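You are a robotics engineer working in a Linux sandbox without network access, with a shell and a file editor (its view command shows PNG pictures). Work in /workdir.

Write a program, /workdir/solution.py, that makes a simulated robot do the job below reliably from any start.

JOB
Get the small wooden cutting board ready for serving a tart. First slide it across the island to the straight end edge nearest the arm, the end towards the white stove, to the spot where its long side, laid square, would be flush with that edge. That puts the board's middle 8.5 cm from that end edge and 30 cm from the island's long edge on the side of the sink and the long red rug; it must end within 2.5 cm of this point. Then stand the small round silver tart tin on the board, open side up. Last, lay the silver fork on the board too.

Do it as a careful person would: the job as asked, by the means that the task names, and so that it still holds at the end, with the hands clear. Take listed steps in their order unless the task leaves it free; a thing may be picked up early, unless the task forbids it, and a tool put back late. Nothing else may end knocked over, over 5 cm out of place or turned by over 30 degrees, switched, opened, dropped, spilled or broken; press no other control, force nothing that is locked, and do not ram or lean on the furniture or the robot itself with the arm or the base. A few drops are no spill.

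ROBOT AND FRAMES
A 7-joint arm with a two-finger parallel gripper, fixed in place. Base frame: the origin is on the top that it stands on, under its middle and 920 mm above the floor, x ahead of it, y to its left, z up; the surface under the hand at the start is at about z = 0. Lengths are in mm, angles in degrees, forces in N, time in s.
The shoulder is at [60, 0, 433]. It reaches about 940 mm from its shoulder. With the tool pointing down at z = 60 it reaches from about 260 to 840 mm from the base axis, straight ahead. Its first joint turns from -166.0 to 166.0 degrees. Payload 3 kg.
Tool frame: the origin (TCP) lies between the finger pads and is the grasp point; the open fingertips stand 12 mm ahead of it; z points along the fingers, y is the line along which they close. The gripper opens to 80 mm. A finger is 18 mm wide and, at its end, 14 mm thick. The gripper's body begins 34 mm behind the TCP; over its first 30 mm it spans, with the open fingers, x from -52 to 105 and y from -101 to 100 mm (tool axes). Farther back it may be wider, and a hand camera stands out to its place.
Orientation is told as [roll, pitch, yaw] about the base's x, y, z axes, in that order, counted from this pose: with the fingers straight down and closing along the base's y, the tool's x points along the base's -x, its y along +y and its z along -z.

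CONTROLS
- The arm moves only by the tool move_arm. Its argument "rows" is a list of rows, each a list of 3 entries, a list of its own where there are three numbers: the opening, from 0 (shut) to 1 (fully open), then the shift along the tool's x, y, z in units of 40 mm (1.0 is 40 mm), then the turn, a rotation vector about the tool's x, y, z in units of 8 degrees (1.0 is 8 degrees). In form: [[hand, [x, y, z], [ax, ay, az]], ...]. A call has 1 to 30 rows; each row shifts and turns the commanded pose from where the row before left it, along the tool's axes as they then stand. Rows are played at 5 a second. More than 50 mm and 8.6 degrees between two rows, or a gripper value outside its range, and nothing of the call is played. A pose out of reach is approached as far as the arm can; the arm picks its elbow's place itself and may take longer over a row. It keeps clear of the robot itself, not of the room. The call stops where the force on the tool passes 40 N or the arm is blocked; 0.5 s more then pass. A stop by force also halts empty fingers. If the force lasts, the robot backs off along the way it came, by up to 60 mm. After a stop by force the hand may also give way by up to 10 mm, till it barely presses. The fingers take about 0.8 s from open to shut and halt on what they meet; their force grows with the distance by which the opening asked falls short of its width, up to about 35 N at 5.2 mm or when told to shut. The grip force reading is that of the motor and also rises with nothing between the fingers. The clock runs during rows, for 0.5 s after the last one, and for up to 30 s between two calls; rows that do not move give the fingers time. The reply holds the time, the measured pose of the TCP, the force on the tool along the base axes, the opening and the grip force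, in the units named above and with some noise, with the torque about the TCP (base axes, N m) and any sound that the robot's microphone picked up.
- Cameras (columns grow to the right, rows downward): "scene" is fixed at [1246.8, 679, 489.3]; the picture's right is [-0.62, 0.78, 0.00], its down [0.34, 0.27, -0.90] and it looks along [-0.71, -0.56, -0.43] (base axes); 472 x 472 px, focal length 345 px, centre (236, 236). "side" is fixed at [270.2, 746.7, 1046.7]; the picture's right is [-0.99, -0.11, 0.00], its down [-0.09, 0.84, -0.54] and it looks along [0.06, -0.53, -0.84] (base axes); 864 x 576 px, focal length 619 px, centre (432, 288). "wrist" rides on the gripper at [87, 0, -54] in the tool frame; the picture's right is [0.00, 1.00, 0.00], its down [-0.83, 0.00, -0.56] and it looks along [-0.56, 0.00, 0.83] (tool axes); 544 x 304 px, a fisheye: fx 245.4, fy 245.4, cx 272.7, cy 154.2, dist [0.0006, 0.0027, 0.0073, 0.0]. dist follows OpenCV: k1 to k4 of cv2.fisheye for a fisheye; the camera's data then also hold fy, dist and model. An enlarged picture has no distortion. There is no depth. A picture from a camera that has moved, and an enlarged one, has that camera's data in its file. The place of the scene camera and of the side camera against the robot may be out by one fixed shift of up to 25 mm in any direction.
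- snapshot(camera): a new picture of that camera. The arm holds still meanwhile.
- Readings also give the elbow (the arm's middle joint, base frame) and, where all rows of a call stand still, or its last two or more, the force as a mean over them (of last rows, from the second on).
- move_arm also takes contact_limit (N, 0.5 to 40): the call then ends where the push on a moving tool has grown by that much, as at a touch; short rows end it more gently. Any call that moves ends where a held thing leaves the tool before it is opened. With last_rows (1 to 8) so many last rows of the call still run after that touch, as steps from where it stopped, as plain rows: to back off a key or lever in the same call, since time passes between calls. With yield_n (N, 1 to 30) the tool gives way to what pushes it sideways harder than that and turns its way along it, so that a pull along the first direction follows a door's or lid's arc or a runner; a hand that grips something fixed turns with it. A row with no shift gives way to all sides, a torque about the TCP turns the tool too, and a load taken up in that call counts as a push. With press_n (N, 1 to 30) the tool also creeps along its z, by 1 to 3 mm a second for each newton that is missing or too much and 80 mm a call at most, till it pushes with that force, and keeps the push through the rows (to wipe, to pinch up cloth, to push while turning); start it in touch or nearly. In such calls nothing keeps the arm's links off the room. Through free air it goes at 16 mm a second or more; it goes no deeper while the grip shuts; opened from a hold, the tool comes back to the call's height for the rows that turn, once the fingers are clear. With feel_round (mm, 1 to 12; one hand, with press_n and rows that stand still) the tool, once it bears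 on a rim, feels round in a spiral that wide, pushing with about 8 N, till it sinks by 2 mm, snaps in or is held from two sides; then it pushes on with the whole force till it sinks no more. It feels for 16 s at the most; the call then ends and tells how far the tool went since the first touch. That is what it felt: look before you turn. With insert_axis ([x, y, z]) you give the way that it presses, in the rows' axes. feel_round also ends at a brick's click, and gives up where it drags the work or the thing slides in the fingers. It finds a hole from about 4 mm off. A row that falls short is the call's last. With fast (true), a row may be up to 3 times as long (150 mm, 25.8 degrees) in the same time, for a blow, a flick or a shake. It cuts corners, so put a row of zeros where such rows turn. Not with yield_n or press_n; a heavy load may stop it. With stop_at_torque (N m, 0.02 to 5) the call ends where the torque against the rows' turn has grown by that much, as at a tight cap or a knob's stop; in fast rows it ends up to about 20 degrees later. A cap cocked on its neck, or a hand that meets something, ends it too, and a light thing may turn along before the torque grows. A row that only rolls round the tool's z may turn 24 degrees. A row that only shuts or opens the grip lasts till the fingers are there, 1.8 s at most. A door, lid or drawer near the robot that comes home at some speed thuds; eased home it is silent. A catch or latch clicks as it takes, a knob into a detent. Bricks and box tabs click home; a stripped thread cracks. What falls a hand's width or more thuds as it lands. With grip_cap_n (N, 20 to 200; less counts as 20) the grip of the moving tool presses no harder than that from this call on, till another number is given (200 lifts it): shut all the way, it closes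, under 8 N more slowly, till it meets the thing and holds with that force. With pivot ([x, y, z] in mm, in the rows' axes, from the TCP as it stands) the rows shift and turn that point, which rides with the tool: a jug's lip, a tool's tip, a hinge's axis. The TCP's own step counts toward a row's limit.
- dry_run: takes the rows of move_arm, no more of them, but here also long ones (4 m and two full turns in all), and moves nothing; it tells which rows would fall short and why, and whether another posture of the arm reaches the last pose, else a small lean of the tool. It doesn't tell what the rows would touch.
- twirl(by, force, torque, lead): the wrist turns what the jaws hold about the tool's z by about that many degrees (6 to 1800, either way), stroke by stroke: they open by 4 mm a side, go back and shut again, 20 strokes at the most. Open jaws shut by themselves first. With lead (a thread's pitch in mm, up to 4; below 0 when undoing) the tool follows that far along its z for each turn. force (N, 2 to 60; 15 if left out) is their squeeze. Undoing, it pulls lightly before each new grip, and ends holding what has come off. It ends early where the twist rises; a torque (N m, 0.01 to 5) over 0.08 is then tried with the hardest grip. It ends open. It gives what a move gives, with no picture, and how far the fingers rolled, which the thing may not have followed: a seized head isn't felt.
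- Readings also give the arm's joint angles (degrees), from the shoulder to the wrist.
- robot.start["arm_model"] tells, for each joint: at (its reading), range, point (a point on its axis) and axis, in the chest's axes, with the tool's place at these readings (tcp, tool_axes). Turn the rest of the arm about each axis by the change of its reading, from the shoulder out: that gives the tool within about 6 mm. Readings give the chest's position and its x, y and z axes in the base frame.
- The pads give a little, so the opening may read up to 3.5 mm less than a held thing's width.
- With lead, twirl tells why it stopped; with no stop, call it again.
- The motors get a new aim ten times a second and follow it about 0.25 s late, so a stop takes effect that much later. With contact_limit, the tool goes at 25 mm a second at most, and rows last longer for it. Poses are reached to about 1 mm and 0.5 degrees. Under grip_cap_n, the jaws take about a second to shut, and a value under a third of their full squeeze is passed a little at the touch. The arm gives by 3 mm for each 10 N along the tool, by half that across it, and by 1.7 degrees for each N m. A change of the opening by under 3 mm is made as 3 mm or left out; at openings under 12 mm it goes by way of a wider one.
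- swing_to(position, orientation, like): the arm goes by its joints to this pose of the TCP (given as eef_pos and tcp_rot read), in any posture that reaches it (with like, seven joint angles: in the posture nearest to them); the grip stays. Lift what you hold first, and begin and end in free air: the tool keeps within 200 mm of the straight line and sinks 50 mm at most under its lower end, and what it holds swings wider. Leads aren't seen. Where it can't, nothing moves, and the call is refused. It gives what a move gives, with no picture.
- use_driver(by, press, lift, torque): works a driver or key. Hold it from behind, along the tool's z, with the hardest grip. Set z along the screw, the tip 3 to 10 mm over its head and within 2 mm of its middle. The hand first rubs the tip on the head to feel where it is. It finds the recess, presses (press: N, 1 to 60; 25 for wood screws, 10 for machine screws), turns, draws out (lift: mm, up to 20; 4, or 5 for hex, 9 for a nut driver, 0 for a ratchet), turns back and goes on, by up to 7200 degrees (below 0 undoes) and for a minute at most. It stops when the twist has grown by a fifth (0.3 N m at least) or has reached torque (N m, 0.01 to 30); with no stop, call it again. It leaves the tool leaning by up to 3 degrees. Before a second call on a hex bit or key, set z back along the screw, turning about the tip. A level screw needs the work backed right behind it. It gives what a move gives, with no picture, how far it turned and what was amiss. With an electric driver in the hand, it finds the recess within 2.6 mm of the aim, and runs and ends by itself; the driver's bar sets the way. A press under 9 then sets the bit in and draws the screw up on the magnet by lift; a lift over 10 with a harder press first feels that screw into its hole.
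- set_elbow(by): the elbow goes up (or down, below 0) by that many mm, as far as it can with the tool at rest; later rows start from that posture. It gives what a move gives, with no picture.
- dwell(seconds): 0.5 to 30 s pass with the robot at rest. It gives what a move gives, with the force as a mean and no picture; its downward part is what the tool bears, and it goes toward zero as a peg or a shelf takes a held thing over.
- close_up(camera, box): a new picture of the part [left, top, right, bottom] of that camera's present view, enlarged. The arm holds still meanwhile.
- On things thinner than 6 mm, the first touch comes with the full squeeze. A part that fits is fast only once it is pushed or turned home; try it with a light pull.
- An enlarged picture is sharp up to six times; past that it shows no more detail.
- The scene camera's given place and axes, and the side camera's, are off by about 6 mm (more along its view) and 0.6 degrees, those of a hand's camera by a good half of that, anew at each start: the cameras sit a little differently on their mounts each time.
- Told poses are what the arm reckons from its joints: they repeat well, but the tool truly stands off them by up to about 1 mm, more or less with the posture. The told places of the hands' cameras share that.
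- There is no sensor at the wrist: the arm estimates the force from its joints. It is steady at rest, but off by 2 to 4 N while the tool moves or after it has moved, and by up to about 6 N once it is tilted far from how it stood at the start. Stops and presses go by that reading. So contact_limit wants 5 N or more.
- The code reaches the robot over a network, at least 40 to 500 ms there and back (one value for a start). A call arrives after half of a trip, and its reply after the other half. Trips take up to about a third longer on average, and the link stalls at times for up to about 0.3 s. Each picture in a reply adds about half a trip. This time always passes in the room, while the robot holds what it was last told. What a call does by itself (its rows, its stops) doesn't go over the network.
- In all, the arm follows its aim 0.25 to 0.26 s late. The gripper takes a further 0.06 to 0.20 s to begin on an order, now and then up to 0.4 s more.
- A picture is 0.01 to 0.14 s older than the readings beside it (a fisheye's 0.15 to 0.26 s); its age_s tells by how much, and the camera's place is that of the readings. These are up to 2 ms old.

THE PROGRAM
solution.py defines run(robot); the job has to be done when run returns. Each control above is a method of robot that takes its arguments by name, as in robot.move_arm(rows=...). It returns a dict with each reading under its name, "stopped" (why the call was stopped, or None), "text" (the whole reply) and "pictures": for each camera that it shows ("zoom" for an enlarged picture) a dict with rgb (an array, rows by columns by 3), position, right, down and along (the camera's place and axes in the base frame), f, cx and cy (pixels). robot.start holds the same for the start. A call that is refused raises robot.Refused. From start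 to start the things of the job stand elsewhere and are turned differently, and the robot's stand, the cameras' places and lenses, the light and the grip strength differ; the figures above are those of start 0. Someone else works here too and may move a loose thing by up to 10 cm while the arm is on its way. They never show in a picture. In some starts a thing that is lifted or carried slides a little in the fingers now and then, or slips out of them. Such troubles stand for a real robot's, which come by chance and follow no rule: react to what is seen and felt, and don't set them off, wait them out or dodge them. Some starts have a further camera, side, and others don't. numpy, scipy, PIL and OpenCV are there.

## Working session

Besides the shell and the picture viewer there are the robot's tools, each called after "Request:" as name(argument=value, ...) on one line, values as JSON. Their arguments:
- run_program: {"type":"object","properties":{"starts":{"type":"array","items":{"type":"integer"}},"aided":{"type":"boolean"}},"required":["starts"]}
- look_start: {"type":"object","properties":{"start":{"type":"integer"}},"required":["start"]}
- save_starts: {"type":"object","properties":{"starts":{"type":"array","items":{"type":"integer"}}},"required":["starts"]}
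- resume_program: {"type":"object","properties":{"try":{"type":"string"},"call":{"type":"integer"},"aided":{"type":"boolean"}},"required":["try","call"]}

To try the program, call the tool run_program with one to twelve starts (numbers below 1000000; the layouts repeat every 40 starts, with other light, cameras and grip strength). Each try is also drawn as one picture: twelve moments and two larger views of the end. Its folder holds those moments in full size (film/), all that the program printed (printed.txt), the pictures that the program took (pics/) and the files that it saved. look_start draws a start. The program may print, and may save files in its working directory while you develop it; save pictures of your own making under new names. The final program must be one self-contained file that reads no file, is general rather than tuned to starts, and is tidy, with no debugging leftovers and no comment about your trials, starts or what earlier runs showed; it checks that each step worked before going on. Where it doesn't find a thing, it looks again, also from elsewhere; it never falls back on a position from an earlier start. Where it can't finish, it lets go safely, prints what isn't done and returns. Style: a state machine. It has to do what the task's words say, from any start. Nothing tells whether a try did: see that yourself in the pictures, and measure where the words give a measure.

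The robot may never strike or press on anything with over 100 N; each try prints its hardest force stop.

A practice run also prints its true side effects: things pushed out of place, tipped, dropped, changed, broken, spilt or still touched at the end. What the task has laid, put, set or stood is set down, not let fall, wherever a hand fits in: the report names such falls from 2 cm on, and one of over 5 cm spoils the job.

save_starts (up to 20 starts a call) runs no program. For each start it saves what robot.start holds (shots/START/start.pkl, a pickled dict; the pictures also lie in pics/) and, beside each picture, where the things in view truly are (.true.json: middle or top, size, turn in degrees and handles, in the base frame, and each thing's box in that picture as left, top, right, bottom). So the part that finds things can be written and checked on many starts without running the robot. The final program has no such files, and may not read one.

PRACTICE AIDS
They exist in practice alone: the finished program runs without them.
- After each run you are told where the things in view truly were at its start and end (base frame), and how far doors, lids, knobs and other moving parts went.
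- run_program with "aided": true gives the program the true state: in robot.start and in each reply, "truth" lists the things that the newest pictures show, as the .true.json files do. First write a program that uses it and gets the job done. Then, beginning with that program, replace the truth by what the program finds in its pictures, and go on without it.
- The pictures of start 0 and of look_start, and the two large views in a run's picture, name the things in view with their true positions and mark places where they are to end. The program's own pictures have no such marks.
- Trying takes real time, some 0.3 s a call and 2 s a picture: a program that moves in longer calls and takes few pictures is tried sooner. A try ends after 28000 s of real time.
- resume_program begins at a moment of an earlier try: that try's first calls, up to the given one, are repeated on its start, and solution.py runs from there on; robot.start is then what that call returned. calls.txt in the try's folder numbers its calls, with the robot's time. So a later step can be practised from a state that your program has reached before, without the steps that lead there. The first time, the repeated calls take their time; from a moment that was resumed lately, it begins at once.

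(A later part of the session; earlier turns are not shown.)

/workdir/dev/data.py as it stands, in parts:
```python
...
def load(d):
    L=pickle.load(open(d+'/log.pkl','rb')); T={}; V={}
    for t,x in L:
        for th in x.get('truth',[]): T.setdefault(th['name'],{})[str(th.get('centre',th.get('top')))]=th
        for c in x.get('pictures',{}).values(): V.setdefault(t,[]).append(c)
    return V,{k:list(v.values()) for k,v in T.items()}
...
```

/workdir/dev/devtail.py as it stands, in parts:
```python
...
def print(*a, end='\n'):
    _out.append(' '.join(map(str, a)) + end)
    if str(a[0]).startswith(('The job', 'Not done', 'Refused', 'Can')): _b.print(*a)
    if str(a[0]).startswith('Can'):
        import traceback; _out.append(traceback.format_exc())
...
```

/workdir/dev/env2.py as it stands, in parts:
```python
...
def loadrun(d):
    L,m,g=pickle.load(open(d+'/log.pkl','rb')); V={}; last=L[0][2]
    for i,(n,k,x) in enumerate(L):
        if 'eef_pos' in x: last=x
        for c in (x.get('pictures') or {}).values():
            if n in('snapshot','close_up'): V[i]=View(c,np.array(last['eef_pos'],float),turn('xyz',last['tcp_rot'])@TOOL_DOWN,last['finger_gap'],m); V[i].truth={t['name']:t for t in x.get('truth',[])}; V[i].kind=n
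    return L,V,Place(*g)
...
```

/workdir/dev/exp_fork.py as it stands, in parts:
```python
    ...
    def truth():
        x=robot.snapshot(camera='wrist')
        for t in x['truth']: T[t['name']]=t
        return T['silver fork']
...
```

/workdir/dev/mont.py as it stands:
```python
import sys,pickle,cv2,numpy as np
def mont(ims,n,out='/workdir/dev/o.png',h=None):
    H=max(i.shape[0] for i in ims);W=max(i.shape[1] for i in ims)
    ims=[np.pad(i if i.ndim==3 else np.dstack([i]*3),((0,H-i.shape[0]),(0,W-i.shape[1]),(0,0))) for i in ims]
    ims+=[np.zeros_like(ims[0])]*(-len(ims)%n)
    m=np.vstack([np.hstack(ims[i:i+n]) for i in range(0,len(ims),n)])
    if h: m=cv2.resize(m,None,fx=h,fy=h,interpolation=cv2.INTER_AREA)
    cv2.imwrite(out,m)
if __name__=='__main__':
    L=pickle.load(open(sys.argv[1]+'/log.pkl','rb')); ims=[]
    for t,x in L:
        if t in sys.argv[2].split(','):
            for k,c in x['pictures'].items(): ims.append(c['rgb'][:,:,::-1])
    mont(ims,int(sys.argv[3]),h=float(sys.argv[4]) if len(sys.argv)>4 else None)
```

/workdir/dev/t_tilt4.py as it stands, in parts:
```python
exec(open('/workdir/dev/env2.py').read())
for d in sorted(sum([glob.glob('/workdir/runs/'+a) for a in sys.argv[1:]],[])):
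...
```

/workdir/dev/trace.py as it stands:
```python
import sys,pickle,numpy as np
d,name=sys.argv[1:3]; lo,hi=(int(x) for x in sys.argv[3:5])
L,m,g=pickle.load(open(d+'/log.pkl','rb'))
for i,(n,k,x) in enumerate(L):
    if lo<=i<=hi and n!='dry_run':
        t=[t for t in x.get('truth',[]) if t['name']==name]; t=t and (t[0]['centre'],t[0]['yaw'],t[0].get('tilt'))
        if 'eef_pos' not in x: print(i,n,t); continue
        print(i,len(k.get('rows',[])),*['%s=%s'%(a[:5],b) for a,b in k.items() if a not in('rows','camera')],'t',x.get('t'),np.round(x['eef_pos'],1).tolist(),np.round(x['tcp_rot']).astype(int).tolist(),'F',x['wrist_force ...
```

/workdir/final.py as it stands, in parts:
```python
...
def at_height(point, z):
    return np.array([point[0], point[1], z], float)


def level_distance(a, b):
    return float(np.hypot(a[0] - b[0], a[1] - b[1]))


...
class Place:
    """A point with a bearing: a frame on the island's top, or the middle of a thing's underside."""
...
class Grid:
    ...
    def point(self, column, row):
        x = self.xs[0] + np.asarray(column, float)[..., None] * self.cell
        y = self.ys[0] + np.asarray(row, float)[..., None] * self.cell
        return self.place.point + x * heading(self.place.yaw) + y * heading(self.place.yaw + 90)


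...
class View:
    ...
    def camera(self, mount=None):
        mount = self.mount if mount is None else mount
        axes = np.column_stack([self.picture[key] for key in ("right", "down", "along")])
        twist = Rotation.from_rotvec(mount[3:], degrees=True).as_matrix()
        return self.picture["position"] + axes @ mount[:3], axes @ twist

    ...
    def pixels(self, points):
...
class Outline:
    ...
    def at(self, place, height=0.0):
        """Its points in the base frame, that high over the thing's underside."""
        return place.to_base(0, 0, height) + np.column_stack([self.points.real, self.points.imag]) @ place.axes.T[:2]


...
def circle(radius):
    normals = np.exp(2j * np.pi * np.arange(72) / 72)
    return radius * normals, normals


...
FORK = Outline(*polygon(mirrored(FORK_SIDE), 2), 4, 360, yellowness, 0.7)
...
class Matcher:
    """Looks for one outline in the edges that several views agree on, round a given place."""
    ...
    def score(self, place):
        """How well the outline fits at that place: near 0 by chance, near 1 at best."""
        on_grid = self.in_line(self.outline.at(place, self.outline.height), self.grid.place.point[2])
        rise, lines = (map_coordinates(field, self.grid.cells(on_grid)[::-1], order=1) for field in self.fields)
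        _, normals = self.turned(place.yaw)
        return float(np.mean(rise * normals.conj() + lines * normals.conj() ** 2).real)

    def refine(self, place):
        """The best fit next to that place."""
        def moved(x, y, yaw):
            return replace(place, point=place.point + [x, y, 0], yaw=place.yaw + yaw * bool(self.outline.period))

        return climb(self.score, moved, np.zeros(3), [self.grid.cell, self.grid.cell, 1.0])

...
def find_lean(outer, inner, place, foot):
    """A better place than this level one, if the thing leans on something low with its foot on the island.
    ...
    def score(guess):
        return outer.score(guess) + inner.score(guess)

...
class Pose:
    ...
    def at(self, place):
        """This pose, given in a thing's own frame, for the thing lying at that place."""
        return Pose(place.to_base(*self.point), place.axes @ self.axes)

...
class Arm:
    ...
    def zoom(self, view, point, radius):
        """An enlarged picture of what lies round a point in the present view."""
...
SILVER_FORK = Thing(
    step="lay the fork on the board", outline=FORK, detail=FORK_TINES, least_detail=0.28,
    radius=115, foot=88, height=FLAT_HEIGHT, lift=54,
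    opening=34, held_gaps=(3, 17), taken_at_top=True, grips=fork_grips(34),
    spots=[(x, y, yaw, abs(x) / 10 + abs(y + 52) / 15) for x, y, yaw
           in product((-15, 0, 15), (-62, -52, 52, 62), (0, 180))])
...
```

```bash
cd /workdir && cat dev/env2.py; cat dev/inject.py; cat dev/inject2.py; ls runs | sed 's/_start.*//' | uniq -c; grep -l LEAN runs/*/dev.txt | while read f; do echo $f; grep LEAN $f | head -3; done
```

```text
import sys,glob,time,pickle; sys.path.insert(0,'/workdir/dev')
from mont import mont
for f in sorted(glob.glob('/workdir/src/[a-g]_*.py')): exec(compile(open(f).read(),f,'exec'))
def loadrun(d):
    L,m,g=pickle.load(open(d+'/log.pkl','rb')); V={}; last=L[0][2]
    for i,(n,k,x) in enumerate(L):
        if 'eef_pos' in x: last=x
        for c in (x.get('pictures') or {}).values():
            if n in('snapshot','close_up'): V[i]=View(c,np.array(last['eef_pos'],float),turn('xyz',last['tcp_rot'])@TOOL_DOWN,last['finger_gap'],m); V[i].truth={t['name']:t for t in x.get('truth',[])}; V[i].kind=n
    return L,V,Place(*g)
def mosaic(views,grid):
    f,_=blend(views,grid,lambda f:np.moveaxis(f,-1,0)); return np.moveaxis(f,0,-1)[...,::-1].clip(0,255).astype('u1').copy()

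# ---- dev: drop things on purpose at awkward places of the carry
_rng = np.random.default_rng()
_plan = {id(TART_TIN): [500 + _rng.uniform(-25, 35), 130 + _rng.uniform(0, 12)],
         id(SILVER_FORK): [500 + _rng.uniform(-20, 40), _rng.uniform(380, 440), _rng.uniform(90, 170)]}
_carry0 = Job.carry
def _carry(job):
    arm = job.arm; plan = _plan[id(job.thing)]; move0 = arm.move
    off = (job.places[job.thing].point - arm.pose.point) @ arm.pose.axes
    x0 = job.goal.from_base(job.places[job.thing].point)[0]
    while plan and plan[0] > x0 - 40: plan.pop(0)
    def move(way, step=45):
        arm.move = move0
        if not plan or step != 25: return move0(way, step=step)
        rows = arm.rows(way, step, 8); P = arm.pose
        for i, (o, s, r) in enumerate(rows):
            P = Pose(P.point + P.axes @ np.array(s) * 40, P.axes @ Rotation.from_rotvec(np.array(r) * 8, degrees=True).as_matrix())
            if job.goal.from_base(P.point + P.axes @ off)[0] < plan[0] + 25: break
        print('   INJECT drop at x', round(plan.pop(0)))
        rows = rows[:i + 3]
        for r in rows[i + 1:]: r[0] = 0.33
        if len(rows) > 30: arm.play(rows[:-10]); rows = rows[-10:]
        arm.play(rows); arm.play([arm.row()] * 3)
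        return False
    arm.move = move
    try: return _carry0(job)
    finally: arm.move = move0
Job.carry = _carry

# ---- dev: a false alarm at each first set-down, and the loaded board slid off its goal after each real one
_rng = np.random.default_rng()
_grain0, _set0, _slide0 = same_grain, Job.set_down, Job.slide_board
_alarmed, _shifted, _true_goal = set(), set(), []
def _set(job):
    global same_grain
    key = id(job.thing)
    if key not in _alarmed:
        _alarmed.add(key); same_grain = lambda *a: False; job.doubted.clear(); print('   INJECT alarm')
    try: r = _set0(job)
    finally: same_grain = _grain0
    if job.places[job.thing].board_high() and key not in _shifted:
        _shifted.add(key); _true_goal.append(job.goal); a = _rng.uniform(190, 350)
        job.goal = Place(job.goal.to_base(*(90 * heading(a))[:2]), job.goal.yaw); print('   INJECT goal shift', round(a))
    return r
def _slide(job):
    r = _slide0(job)
    if _true_goal: job.goal = _true_goal.pop()
    return r
Job.set_down, Job.slide_board = _set, _slide
      1 002
      1 003
      1 004
      1 005
      1 006
     12 007
      2 008
      2 009
      6 010
      1 011
      6 012
      6 013
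      8 014
      4 015
      4 016
      4 017
      3 018
     12 019
     10 020
     10 021
      5 022
runs/017_start46/dev.txt
   examine tart tin s0.83 at [144, -12, 12] yaw 0 LEAN 29 ERR 8.2 / 0.0 (tilt 30) 0
runs/017_start49/dev.txt
   examine tart tin s1.01 at [481, -164, 5] yaw 0 LEAN 10 ERR 1.0 / 0.0 (tilt 10) 0
   examine tart tin s0.82 at [142, -45, 12] yaw 0 LEAN 27 ERR 6.7 / 0.0 (tilt 28) 0
runs/017_start56/dev.txt
   examine tart tin s0.97 at [499, -129, 4] yaw 0 LEAN 8 ERR 4.1 / 0.0 (tilt 3) 0
   examine tart tin s0.98 at [499, -130, 4] yaw 0 LEAN 9 ERR 3.2 / 0.0 (tilt 3) 0
runs/022_start30/dev.txt
   examine silver fork s0.74 at [790, -203, 13] yaw 83 LEAN 9 ERR 5.1 / -3.7 (tilt 0) 0
   examine silver fork s0.75 at [789, -203, 13] yaw 83 LEAN 9 ERR 5.5 / -3.9 (tilt 0) 0
   examine silver fork s0.74 at [789, -204, 13] yaw 83 LEAN 9 ERR 5.3 / -4.0 (tilt 0) 0
```

```bash
cd /workdir && for s in 35 38; do grep -n -B6 -A3 "stopped:" runs/022_start$s/dev.txt | cut -c1-230; done; for s in 35 37 38; do echo == $s; grep -E "board_in|SLIDE|choose|feel" runs/022_start$s/dev.txt | head -24 | cut -c1-160; done
```

```text
24-   choose cost -0.6 (best -0.6) att [ 0.  0. -4.] strain 0.0 [  0. -25.  34.]
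25-   feel 0.4 q [5, 43, 2, 128, -9, 9, 11]
26-FIND_BOARD #56 t=109
27-   board_in bread board s0.80 at [-7, -4, 0] yaw 4 ERR 1.9 / 0.2 (tilt 0)
28-SLIDE_BOARD #58 t=112
29-   choose cost -0.6 (best -0.6) att [ 0.  0. -4.] strain 0.0 [ -0. -25.  34.]
30:      #61 move_arm stopped: stopped in row 16: the force on the tool passed its limit at 40 N (the readings are from after the stop); the  | z 34.3 F [0.3, 0.1, -0.3] gap 80.0 []
31-   feel 0.3 q [6, 43, 2, 128, -8, 9, 11]
32-FIND_BOARD #66 t=126
33-   board_in bread board s0.81 at [-7, -3, 0] yaw 4 ERR 2.1 / 0.2 (tilt 0)
9-   feel 0.3 q [36, 38, 3, 151, 12, -8, 26]
10-FIND_BOARD #25 t=50
11-   board_in bread board s0.69 at [-6, -97, 0] yaw -10 ERR 0.4 / -0.3 (tilt 0)
12-SLIDE_BOARD #27 t=52
13-   choose cost -0.6 (best -0.6) att [  0.   0. -30.] strain 0.0 [ -0. -25.  34.]
14-   feel 0.5 q [23, 45, -2, 122, 7, 13, 25]
15:      #33 move_arm stopped: stopped in row 2: the force on the tool passed its limit at 40 N (the readings are from after the stop); the c | z 34.4 F [0.9, 2.3, -1.4] gap 80.0 []
16-FIND_BOARD #34 t=64
17-   board_in bread board s0.72 at [-6, -96, 0] yaw -10 ERR 0.5 / -0.3 (tilt 0)
18-SLIDE_BOARD #36 t=66
== 35
   board_in bread board s0.76 at [-235, -223, 0] yaw 0 ERR 2.9 / 0.0 (tilt 0)
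   board_in bread board s0.81 at [-237, -223, 0] yaw 0 ERR 0.4 / 0.0 (tilt 0)
SLIDE_BOARD #18 t=39
   choose cost -0.6 (best -0.6) att [  0.   0. -48.] strain 0.0 [ -0. -25.  34.]
   feel 0.3 q [48, 39, 0, 144, 2, -2, 46]
   board_in bread board s0.82 at [-28, -22, 0] yaw 9 ERR 1.2 / 0.1 (tilt 0)
SLIDE_BOARD #28 t=60
   choose cost -0.6 (best -0.6) att [ 0.  0. -2.] strain 0.0 [ -0. -25.  34.]
   feel 0.3 q [7, 42, 2, 131, -12, 7, 12]
   board_in bread board s0.81 at [-11, -5, 0] yaw 5 ERR 1.8 / -0.2 (tilt 0)
SLIDE_BOARD #38 t=78
   choose cost -0.6 (best -0.6) att [ 0.  0. -4.] strain 0.0 [  0. -25.  34.]
   feel 0.3 q [5, 43, 2, 128, -10, 9, 11]
   board_in bread board s0.81 at [-7, -4, 0] yaw 4 ERR 1.8 / 0.2 (tilt 0)
SLIDE_BOARD #48 t=95
   choose cost -0.6 (best -0.6) att [ 0.  0. -4.] strain 0.0 [  0. -25.  34.]
   feel 0.4 q [5, 43, 2, 128, -9, 9, 11]
   board_in bread board s0.80 at [-7, -4, 0] yaw 4 ERR 1.9 / 0.2 (tilt 0)
SLIDE_BOARD #58 t=112
   choose cost -0.6 (best -0.6) att [ 0.  0. -4.] strain 0.0 [ -0. -25.  34.]
   feel 0.3 q [6, 43, 2, 128, -8, 9, 11]
   board_in bread board s0.81 at [-7, -3, 0] yaw 4 ERR 2.1 / 0.2 (tilt 0)
   choose cost 3.2 (best 3.2) att [ -5. -24. -78.] strain 1.3 gripcost 1.0
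   feel 0.4 q [-39, 87, -26, 50, 34, 25, 67]
== 37
   board_in bread board s0.76 at [-88, -82, 0] yaw 0 ERR 2.6 / 0.1 (tilt 0)
   board_in bread board s0.78 at [-88, -82, 0] yaw 0 ERR 2.6 / 0.1 (tilt 0)
SLIDE_BOARD #15 t=33
   choose cost -0.6 (best -0.6) att [  0.   0. -21.] strain 0.0 [ -0. -25.  34.]
   feel 0.4 q [58, 48, 6, 114, -14, 18, 30]
   board_in bread board s0.76 at [-15, -10, 0] yaw 6 ERR 2.6 / 0.6 (tilt 0)
SLIDE_BOARD #25 t=53
   choose cost -0.6 (best -0.6) att [ 0.  0. -5.] strain 0.0 [  0. -25.  34.]
   feel 0.7 q [48, 53, 8, 103, -16, 25, 16]
   board_in bread board s0.76 at [-4, -3, 0] yaw 4 ERR 2.4 / 0.1 (tilt 0)
   choose cost 11.3 (best 11.3) att [ -7. -29. -63.] strain 6.6 gripcost 4.0
   feel 0.1 q [6, 89, -21, 46, 22, 20, 60]
   choose cost 0.0 (best 0.0) att [ -5. -30. -63.] strain 0.0 [-45.  18.  22.]
   board_in bread board s0.77 at [-4, -3, 0] yaw 4 ERR 2.4 / -0.0 (tilt 0)
   choose cost 0.0 (best 0.0) att [22.  0.  1.] strain 0.0 gripcost 0.0
   feel 1.3 q [33, 56, -2, 96, 42, 36, -39]
   choose cost 0.0 (best 0.0) att [24. -1. -2.] strain 0.0 [-45.  18.  22.]
   feel 9.2 q [49, 58, 3, 88, 33, 41, -30]
   board_in bread board s0.76 at [-3, -3, 0] yaw 4 ERR 2.3 / -0.0 (tilt 0)
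   choose cost 1.1 (best 1.1) att [ -2.  -4. -26.] strain 0.0 gripcost 0.2
   feel 0.5 q [4, 70, -26, 81, 40, 33, 6]
   choose cost 1.8 (best 1.8) att [ 5. -0. 84.] strain 0.0 [  0. -52.  22.]
   feel 0.6 q [42, 51, 10, 109, -9, 21, -82]
   board_in bread board s0.75 at [-4, -3, 0] yaw 4 ERR 2.5 / 0.0 (tilt 0)
== 38
   board_in bread board s0.62 at [15, -370, 0] yaw 0 ERR 1.7 / -0.1 (tilt 0)
   board_in bread board s0.73 at [12, -370, 0] yaw 0 ERR 2.7 / -0.1 (tilt 0)
SLIDE_BOARD #17 t=33
   choose cost 4.5 (best 4.5) att [  0.   0. -36.] strain 0.0 [-60.  45.  34.]
   feel 0.3 q [36, 38, 3, 151, 12, -8, 26]
   board_in bread board s0.69 at [-6, -97, 0] yaw -10 ERR 0.4 / -0.3 (tilt 0)
SLIDE_BOARD #27 t=52
   choose cost -0.6 (best -0.6) att [  0.   0. -30.] strain 0.0 [ -0. -25.  34.]
   feel 0.5 q [23, 45, -2, 122, 7, 13, 25]
   board_in bread board s0.72 at [-6, -96, 0] yaw -10 ERR 0.5 / -0.3 (tilt 0)
SLIDE_BOARD #36 t=66
   choose cost -0.6 (best -0.6) att [  0.   0. -30.] strain 0.0 [ -0. -25.  34.]
   feel 0.4 q [22, 45, -2, 122, 5, 13, 26]
   board_in bread board s0.74 at [2, -7, 0] yaw 0 ERR 0.9 / 0.9 (tilt 0)
SLIDE_BOARD #46 t=83
   choose cost -0.6 (best -0.6) att [  0.   0. -16.] strain 0.0 [ -0. -25.  34.]
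   feel 0.5 q [16, 52, 0, 104, 0, 23, 16]
   board_in bread board s0.74 at [3, -2, 0] yaw 0 ERR 0.8 / 0.9 (tilt 0)
   choose cost 0.6 (best 0.6) att [ 13. -18. -54.] strain 0.0 gripcost 0.0
   choose cost 0.1 (best 0.1) att [22. -2. -5.] strain 0.0 gripcost 0.0
   feel 1.0 q [-46, 74, -4, 60, 35, 50, -21]
   choose cost 0.0 (best 0.0) att [24. -2. -5.] strain 0.0 [-45.  18.  22.]
   feel 2.1 q [1, 59, 12, 89, 25, 36, -23]
   board_in bread board s0.72 at [3, -2, 0] yaw -0 ERR 0.7 / 0.8 (tilt 0)
```

```bash
cd /workdir && cat > dev/lean30.py <<'E'
exec(open('/workdir/dev/env2.py').read())
L,V,goal=loadrun('/workdir/runs/022_start30')
ks=sorted(V); print([(k,V[k].kind[0]) for k in ks[:32]])
thing=SILVER_FORK
z=[k for k in ks if V[k].kind=='close_up'][2]; zoom=V[z]; hov=V[ks[ks.index(z)+1]]
T=zoom.truth['silver fork']; true=Place(at_height(T['centre'],0),T['yaw'])
print(T, zoom.camera()[0], hov.camera()[0], zoom.mount)
outer=Matcher(thing.outline,[zoom],true,115,115,1.0); inner=Matcher(thing.detail,[zoom],true,115,115,0.6)
lev=outer.refine(true); lean=find_lean(outer,inner,lev,thing.foot)
for n,p in (('true',true),('level',lev),('lean',lean)):
    h=Matcher(thing.outline,[hov],p,115,115,1.2).refine(p)
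    print(n,p.point.round(1),round(p.yaw,1),np.round(p.lean,1),'outer %.2f inner %.2f inner.ref %.2f'%(outer.score(p),inner.score(p),inner.refine(p).score),'hover %.2f d %.1f'%(h.score,level_distance(h.point,p.point)))
ims=[]
for v in (zoom,hov):
    im=v.picture['rgb'][...,::-1].copy(); s=760/im.shape[1]; im=cv2.resize(im,None,fx=s,fy=s)
    for p,c in ((lev,(0,255,0)),(lean,(255,0,0))):
        for x,y in zip(*v.pixels(FORK.at(p,4))): cv2.circle(im,(int((x+.5)*s),int((y+.5)*s)),1,c,-1)
    ims.append(im)
H=max(i.shape[0] for i in ims)
cv2.imwrite('/workdir/dev/lean30.png',np.hstack([np.pad(i,((0,H-i.shape[0]),(0,0),(0,0))) for i in ims]))
E
python dev/lean30.py
```

```text
[(3, 's'), (5, 's'), (7, 's'), (9, 's'), (11, 's'), (13, 's'), (16, 's'), (20, 's'), (23, 's'), (25, 's'), (29, 's'), (35, 's'), (37, 's'), (39, 's'), (41, 's'), (43, 's'), (45, 's'), (48, 's'), (49, 'c'), (52, 's'), (59, 's'), (66, 's'), (68, 's'), (69, 'c'), (71, 's'), (72, 'c'), (75, 's'), (77, 's'), (78, 'c'), (81, 's'), (87, 's'), (88, 'c')]
{'name': 'silver fork', 'centre': [887.0, -135.0, 5.0], 'size': [190.0, 24.0, 9.0], 'yaw': 42.0, 'tilt': 0, 'foot_top_z': [0.0, 9.0]} [ 758.42150965 -113.42248858  275.5695184 ] [ 752.92460495 -195.62821872   79.24675322] [ 0.13752017 -1.12008608  5.38016393  0.12910283 -0.18232915 -0.31738958]
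true [ 887. -135.    0.] 42.0 [0. 0.] outer 0.63 inner 0.35 inner.ref 0.58 hover 0.62 d 1.5
level [ 889.4 -133.     0. ] 41.3 [0. 0.] outer 0.68 inner 0.45 inner.ref 0.58 hover 0.62 d 4.7
lean [ 883.2 -131.3   14. ] 38.1 [-5.7  7.2] outer 0.74 inner 0.47 inner.ref 0.53 hover 0.63 d 20.7
```

View /workdir/dev/lean30.png

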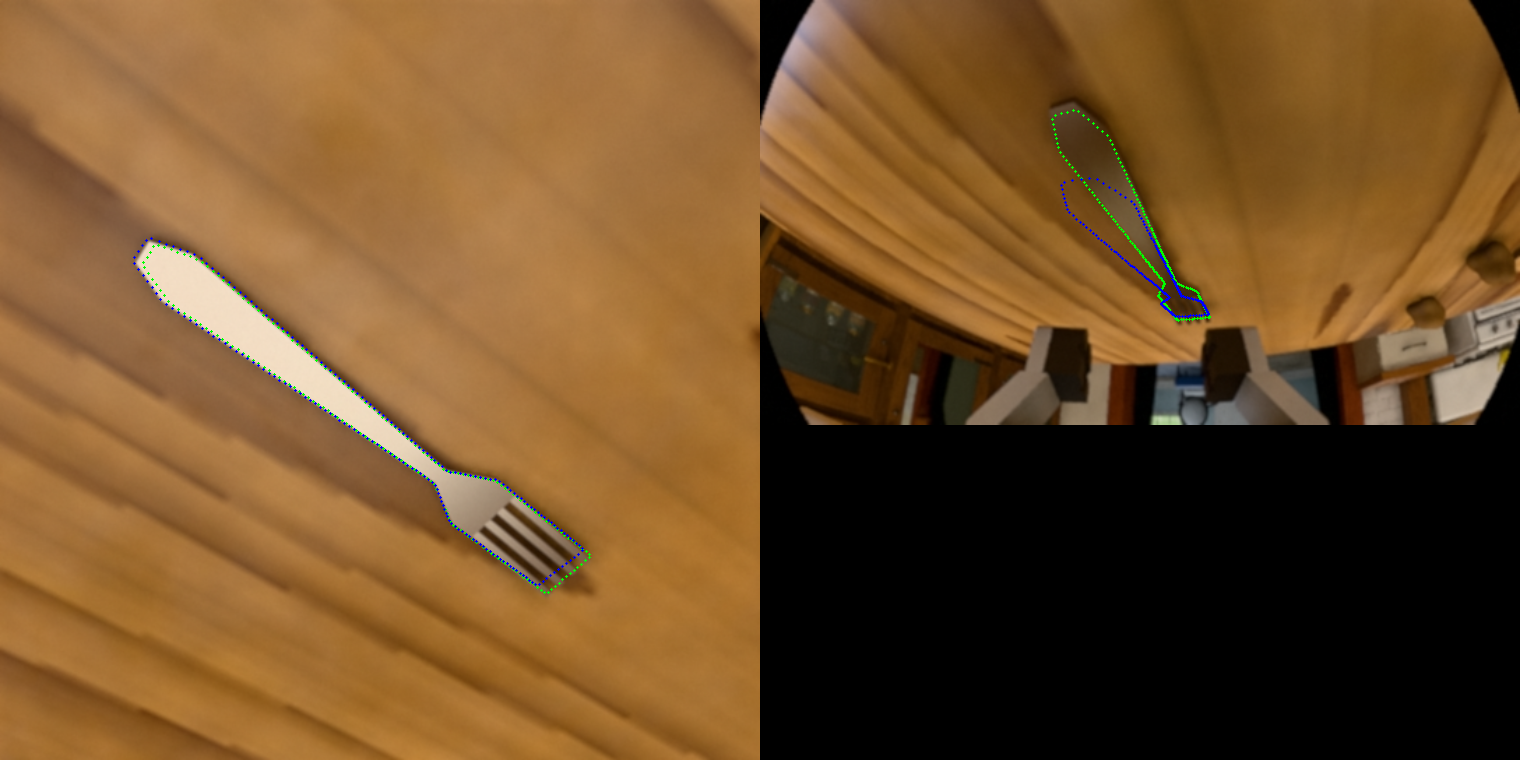

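```bash
cd /workdir && grep -n -E "examine silver fork.*tilt [1-9]" -A7 runs/*/dev.txt | cut -c1-190 | head -70; grep -n "foot\|find_lean\|lean" src/*.py | cut -c1-170
```

```text
runs/016_start47/dev.txt:99:   examine silver fork s0.67 at [408, -152, 0] yaw 82 ERR 3.6 / 0.1 (tilt 1) 0
runs/016_start47/dev.txt-100-PICK_UP #148 t=247
runs/016_start47/dev.txt-101-   choose cost 0.3 (best 0.3) att [ 0.  0. 24.] strain 0.0 gripcost 0.0
runs/016_start47/dev.txt-102-   feel 1.8 q [20, 51, -5, 114, 15, 15, -34]
runs/016_start47/dev.txt-103-   grip 0 gap 9.9 force 23.2
runs/016_start47/dev.txt-104-CARRY #153 t=257
runs/016_start47/dev.txt-105-   via [[325.0, -100.0], [161.0, -60.0]]
runs/016_start47/dev.txt-106-   choose cost 0.9 (best 0.9) att [ 0.  0. 81.] strain 0.0 [  0. -52.  22.]
--
runs/016_start47/dev.txt:115:   examine silver fork s0.53 at [395, -168, 0] yaw 78 ERR 3.3 / 0.1 (tilt 1) 0
runs/016_start47/dev.txt-116-PICK_UP #167 t=273
runs/016_start47/dev.txt-117-   choose cost 0.2 (best 0.2) att [ 0.  0. 19.] strain 0.0 gripcost 0.0
runs/016_start47/dev.txt-118-   feel 1.9 q [20, 49, -4, 119, 15, 12, -31]
runs/016_start47/dev.txt-119-   grip 0 gap 10.1 force 23.2
runs/016_start47/dev.txt-120-CARRY #173 t=284
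runs/016_start47/dev.txt-121-   via [[313.0, -100.0], [155.0, -60.0]]
runs/016_start47/dev.txt-122-   choose cost 1.0 (best 1.0) att [ 0.  0. 81.] strain 0.0 [  0. -52.  22.]
--
runs/016_start55/dev.txt:75:   examine silver fork s0.76 at [544, -233, 0] yaw 18 ERR 2.1 / -1.1 (tilt 5) 0
runs/016_start55/dev.txt-76-PICK_UP #117 t=198
runs/016_start55/dev.txt-77-   choose cost 0.4 (best 0.4) att [  0.   0. -34.] strain 0.0 gripcost 0.0
runs/016_start55/dev.txt-78-   feel 0.2 q [14, 48, -4, 124, 19, 9, 19]
runs/016_start55/dev.txt-79-   grip 0 gap 10.6 force 24.9
runs/016_start55/dev.txt-80-CARRY #122 t=209
runs/016_start55/dev.txt-81-   via [[371.0, -100.0], [212.0, -60.0]]
runs/016_start55/dev.txt-82-   choose cost 1.8 (best 1.8) att [ 0.  0. 71.] strain 0.0 [  0. -52.  22.]
--
runs/016_start55/dev.txt:90:   examine silver fork s0.60 at [420, -135, 0] yaw 50 ERR 2.1 / 0.3 (tilt 1) 0
runs/016_start55/dev.txt-91-PICK_UP #136 t=228
runs/016_start55/dev.txt-92-   choose cost 0.2 (best 0.2) att [  0.   0. -18.] strain 0.0 gripcost 0.0
runs/016_start55/dev.txt-93-   feel 0.0 q [28, 49, -3, 120, 11, 11, 10]
runs/016_start55/dev.txt-94-   grip 0 gap 10.2 force 25.2
runs/016_start55/dev.txt-95-CARRY #141 t=238
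runs/016_start55/dev.txt-96-   via [[287.0, -60.0], [164.0, -60.0]]
runs/016_start55/dev.txt-97-   choose cost 1.5 (best 1.5) att [ 0.  0. 71.] strain 0.0 [  0. -52.  22.]
--
runs/017_start46/dev.txt:85:   examine silver fork s0.59 at [438, -218, 0] yaw -168 ERR 4.6 / 0.2 (tilt 4) 0
runs/017_start46/dev.txt-86-PICK_UP #128 t=223
runs/017_start46/dev.txt-87-   choose cost 0.4 (best 0.4) att [  0.   0. -39.] strain 0.0 gripcost 0.0
runs/017_start46/dev.txt-88-   feel 0.4 q [16, 50, -7, 117, 22, 14, 24]
runs/017_start46/dev.txt-89-   grip 0 gap 10.7 force 29.2
runs/017_start46/dev.txt-90-CARRY #133 t=233
runs/017_start46/dev.txt-91-   via [[317.0, -100.0], [181.0, -60.0]]
runs/017_start46/dev.txt-92-   choose cost 3.5 (best 3.5) att [ 0.  0. 79.] strain 0.0 [ 15. -52.  22.]
--
runs/017_start46/dev.txt:100:   examine silver fork s0.69 at [128, -55, 0] yaw -18 ERR 9.2 / -6.0 (tilt 18) 0
runs/017_start46/dev.txt-101-PICK_UP #147 t=256
runs/017_start46/dev.txt-102-   choose cost 11.4 (best 11.4) att [ 5. -1. 74.] strain 0.0 gripcost 6.5
runs/017_start46/dev.txt-103-   NOT AS EXPECTED; go on False
runs/017_start46/dev.txt-104-FIND_THING #150 t=262
runs/017_start46/dev.txt:105:   examine silver fork s0.71 at [115, -58, 22] yaw -17 ERR 11.8 / -4.7 (tilt 18) 0
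runs/017_start46/dev.txt-106-PICK_UP #153 t=266
runs/017_start46/dev.txt-107-   choose cost 0.8 (best 0.8) att [ 0.  0. 72.] strain 0.0 gripcost 0.0
runs/017_start46/dev.txt-108-   feel 0.2 q [29, 52, 15, 109, -30, 23, -52]
runs/017_start46/dev.txt-109-   grip 0 gap 12.2 force 28.9
runs/017_start46/dev.txt-110-CARRY #158 t=278
runs/017_start46/dev.txt-111-   via [[71.0, -60.0], [55.0, -60.0]]
runs/017_start46/dev.txt-112-   choose cost 1.6 (best 1.6) att [ 0.  0. 79.] strain 0.0 [ 15. -52.  22.]
--
runs/017_start49/dev.txt:71:   examine silver fork s0.70 at [513, -231, 0] yaw 43 ERR 1.6 / 0.4 (tilt 8) 0
runs/017_start49/dev.txt-72-PICK_UP #111 t=189
runs/017_start49/dev.txt-73-   choose cost 0.1 (best 0.1) att [ 0.  0. -6.] strain 0.0 gripcost 0.0
runs/017_start49/dev.txt-74-   feel 8.2 q [21, 54, -15, 106, 32, 23, -16]
runs/017_start49/dev.txt-75-   grip 30 gap 30.4 force 0.1
runs/017_start49/dev.txt-76-FIND_THING #118 t=200
runs/017_start49/dev.txt:77:   examine silver fork s0.70 at [512, -231, 0] yaw 43 ERR 1.6 / 0.3 (tilt 8) 0
runs/017_start49/dev.txt-78-PICK_UP #121 t=203
runs/017_start49/dev.txt-79-   choose cost 1.9 (best 1.9) att [  0.   0. 174.] strain 0.0 gripcost 0.0
runs/017_start49/dev.txt-80-   feel 8.3 q [-2, 52, 6, 108, -13, 20, -165]
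runs/017_start49/dev.txt-81-   grip 30 gap 29.8 force 0.1
src/a_head.py:57:def leaning(about_x, about_y):
src/a_head.py:92:    lean: tuple = (0.0, 0.0)
src/a_head.py:96:        return leaning(*self.lean) @ turn("z", self.yaw)
src/a_head.py:106:        return self.point[2] >= BOARD_TOP and not any(self.lean)
src/c_find.py:157:def find_lean(outer, inner, place, foot):
src/c_find.py:158:    """A better place than this level one, if the thing leans on something low with its foot on the island.
src/c_find.py:159:    It takes the matchers of the thing's outline and of its detail, and the foot's distance from its middle."""
src/c_find.py:160:    def leaned(x, y, pitch, other):
src/c_find.py:162:        lean = tuple(turn("z", yaw)[:2, :2] @ [roll, pitch])
src/c_find.py:163:        rise = outer.outline.height * leaning(*lean)[:, 2]
src/c_find.py:164:        height = foot * np.sin(np.radians(np.hypot(*lean))) + rise[2]
src/c_find.py:166:        return Place(middle - rise, yaw, lean=lean)
src/c_find.py:172:    starts = sorted(product(shifts, shifts, angles, angles), key=lambda start: -score(leaned(*start)))
src/c_find.py:173:    best = max((climb(score, leaned, np.array(start), [1, 1, 3, 3]) for start in starts[:8]), key=score)
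src/c_find.py:175:    return best if best.score > max(place.score, 0.6) and 6 < np.hypot(*best.lean) < 45 else place
src/d_island.py:26:    foot = at_height(SHOULDER, 0)
src/d_island.py:27:    grain, seen = blend(views, Grid(Place(foot), 700, 700, 3.0),
src/d_island.py:32:        grid = Grid(Place(foot + 750 * heading(yaw + 90), yaw), 350, 400, 4.0)
src/e_arm.py:34:        """As seen from the shoulder: the tool's lean (two parts of a rotation vector) and its twist."""
src/e_arm.py:38:        lean = Rotation.from_matrix(local @ turn("z", -twist)).as_rotvec(degrees=True)
src/e_arm.py:39:        return np.array([lean[0], lean[1], twist])
src/e_arm.py:51:def camera_pose(camera, azimuth, lean):
src/e_arm.py:52:    """The pose that has the camera at that point, facing that way, the tool leaning out by `lean`."""
src/e_arm.py:53:    axes = turn("z", azimuth) @ turn("y", -lean) @ TOOL_DOWN
src/e_arm.py:77:        axes = turn("z", azimuth) @ leaning(roll, pitch) @ turn("z", twist) @ TOOL_DOWN
src/f_things.py:21:    foot: float             # how far from its middle it rests when it leans
src/f_things.py:56:    radius=70, foot=TIN_FLOOR, height=TIN_HEIGHT, lift=48,
src/f_things.py:61:    radius=115, foot=88, height=FLAT_HEIGHT, lift=54,
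src/g_job.py:256:            place = find_lean(outer, inner, outer.refine(place), thing.foot)
```

```bash
cd /workdir && cat > dev/stops.py <<'E'
import pickle,glob,numpy as np,collections,os
tot=collections.Counter(); hit=collections.Counter()
for d in sorted(glob.glob('/workdir/runs/*/log.pkl')):
    if int(d.split('/')[-2][:3])<10: continue
    L=pickle.load(open(d,'rb'))[0]
    for i,(n,k,x) in enumerate(L):
        if n!='move_arm': continue
        op=k['rows'][0][0]; moving=any(np.any(r[1]) for r in k['rows'])
        kind=('feel' if 'contact_limit' in k else 'press+move' if 'press_n' in k and moving else 'press' if 'press_n' in k else 'plain', 'board' if op==1 else 'thing')
        tot[kind]+=1
        if x['stopped'] and 'passed its limit' in x['stopped']:
            hit[kind]+=1
            p=[y for _,_,y in L[:i] if 'eef_pos' in y and 'wrist_force' in y][-1]
            print(d.split('/')[-2],i,kind,len(k['rows']),x['stopped'][:70],'| before z',p['eef_pos'][2],p['wrist_force'],'| after',x['eef_pos'],x['wrist_force'])
for k in tot: print(k,hit[k],'/',tot[k])
E
python dev/stops.py | cut -c1-290; python dev/trace.py runs/022_start38 'bread board' 27 45 | cut -c1-220; python - <<'E'
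import pickle
L=pickle.load(open('/workdir/runs/022_start38/log.pkl','rb'))[0]
print(L[33][2]['text'][:900]); print(L[32][2]['text'][:600])
E
```

```text
012_start5 81 ('feel', 'thing') 5 stopped in row 5: the force on the tool passed its limit at 40 N (the  | before z 46.7 [0.5, 1.0, 0.1] | after [288.0, -605.7, 12.9] [0.3, 0.2, 0.8]
017_start49 177 ('feel', 'thing') 27 stopped in row 17: the force on the tool passed its limit at 40 N (the | before z 70.4 [1.4, 2.3, -0.4] | after [440.0, 526.0, 34.3] [0.1, 1.5, 1.7]
017_start56 33 ('press+move', 'board') 6 stopped in row 2: the force on the tool passed its limit at 40 N (the  | before z 34.0 [-0.8, 2.6, 8.5] | after [485.6, 77.4, 34.4] [-2.0, 0.7, -1.2]
019_start131 23 ('press', 'board') 3 stopped in row 3: the force on the tool passed its limit at 40 N (the  | before z 34.2 [0.4, 0.9, 0.4] | after [255.9, 588.8, 34.0] [0.5, 0.7, -0.2]
019_start85 21 ('press', 'board') 3 stopped in row 2: the force on the tool passed its limit at 40 N (the  | before z 33.9 [-0.9, -1.6, 0.4] | after [313.7, 292.4, 34.2] [-1.2, -1.2, 0.9]
022_start35 61 ('feel', 'board') 17 stopped in row 16: the force on the tool passed its limit at 40 N (the | before z 68.1 [1.5, -1.4, -0.5] | after [558.1, 75.5, 34.3] [0.3, 0.1, -0.3]
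022_start38 33 ('press+move', 'board') 7 stopped in row 2: the force on the tool passed its limit at 40 N (the  | before z 34.1 [-1.6, 3.1, 9.6] | after [565.7, 183.6, 34.4] [0.9, 2.3, -1.4]
('plain', 'board') 0 / 1928
('feel', 'board') 1 / 121
('press', 'board') 2 / 107
('press+move', 'board') 2 / 107
('plain', 'thing') 0 / 1185
('feel', 'thing') 2 / 357
27 snapshot ([589.0, 177.0, 11.0], -100.0, 0)
29 11 t 56.0 [565.0, 182.1, 68.1] [0, 0, -10] F [0.1, 2.1, -0.4] gap 80.0 ([589.0, 177.0, 11.0], -100.0, 0)
30 17 conta=6.0 t 59.9 [563.8, 182.0, 34.5] [0, 0, -10] F [-0.4, 2.1, -0.3] gap 80.0 ([589.0, 177.0, 11.0], -100.0, 0)
31 snapshot ([589.0, 177.0, 11.0], -100.0, 0)
32 3 press=12.0 t 61.4 [564.9, 182.8, 34.1] [0, 0, -10] F [-1.6, 3.1, 9.6] gap 80.0 ([589.0, 177.0, 11.0], -100.0, 0)
33 7 press=12.0 t 62.4 [565.7, 183.6, 34.4] [0, 0, -10] F [0.9, 2.3, -1.4] gap 80.0 ([589.0, 177.0, 11.0], -100.0, 0)
34 4 t 63.9 [566.2, 183.5, 84.5] [0, 0, -10] F [0.3, 1.8, 0.4] gap 80.0 ([589.0, 177.0, 11.0], -100.0, 0)
35 10 t 66.5 [559.4, 168.8, 317.2] [0, 5, 19] F [2.0, 1.3, -2.1] gap 80.0 ([589.0, 177.0, 11.0], -100.0, 0)
36 snapshot ([589.0, 177.0, 11.0], -100.0, 0)
38 11 t 70.1 [564.6, 182.4, 68.6] [0, 0, -10] F [-0.1, 1.7, -1.2] gap 80.0 ([589.0, 177.0, 11.0], -100.0, 0)
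39 18 conta=6.0 t 74.1 [564.6, 182.6, 34.4] [0, 0, -10] F [-0.9, 2.5, -0.3] gap 80.0 ([589.0, 177.0, 11.0], -100.0, 0)
40 snapshot ([589.0, 177.0, 11.0], -100.0, 0)
41 3 press=12.0 t 75.7 [566.1, 183.6, 34.1] [0, 0, -10] F [-3.3, 0.7, 10.5] gap 79.6 ([589.0, 177.0, 11.0], -100.0, 0)
42 7 press=12.0 t 77.8 [660.9, 170.8, 34.3] [0, 0, 0] F [-5.0, -0.5, 13.8] gap 79.6 ([678.0, 168.0, 11.0], -91.0, 0)
43 4 t 79.2 [659.3, 169.3, 77.7] [0, 0, 0] F [0.0, 1.4, -2.4] gap 80.0 ([678.0, 168.0, 11.0], -91.0, 0)
44 3 t 80.5 [660.9, 170.8, 84.5] [0, 0, 0] F [0.3, 1.4, -0.8] gap 80.0 ([678.0, 168.0, 11.0], -91.0, 0)
45 9 t 83.0 [654.0, 158.5, 318.1] [0, 5, 15] F [1.3, 0.8, -0.7] gap 80.0 ([678.0, 168.0, 11.0], -91.0, 0)
t: 62.4
eef_pos: [565.7, 183.6, 34.4]
tcp_rot: [0.0, 0.1, -10.0]
wrist_force: [0.9, 2.3, -1.4]
torque: [-0.24, 0.35, -0.26]
finger_gap: 80.0
gripper_force: 0.1
joint angles: [23.0, 45.4, -2.1, 121.5, 6.6, 13.3, 25.1]
elbow: [322.1, 108.0, 596.1]
joints allow a turn about the tool's z of: [130.0, -280.0]
chest position: [-0.0, 0.1, 433.0]
chest axes: [[1.0, 0.0, 0.0], [0.0, 1.0, 0.0], [0.0, 0.0, 1.0]]
stops so far: 1, the hardest at 40 N
stopped in row 2: the force on the tool passed its limit at 40 N (the readings are from after the stop); the commanded pose is now the measured one
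t: 61.4
eef_pos: [564.9, 182.8, 34.1]
tcp_rot: [0.0, 0.0, -10.4]
wrist_force: [-1.6, 3.1, 9.6]
mean force: [-3.02, 1.8, 9.71]
torque: [-0.68, 0.13, -0.24]
finger_gap: 80.0
gripper_force: 0.0
joint angles: [23.0, 45.3, -2.1, 121.7, 6.7, 13.1, 25.4]
elbow: [321.0, 108.1, 597.1]
joints allow a turn about the tool's z of: [130.0, -280.0]
chest position: [-0.1, 0.1, 433.0]
chest axes: [[1.0, 0.0, 0.0002], [0.0, 1.0, 0.0001], [-0.0002, -0.0001, 1.0]]
```

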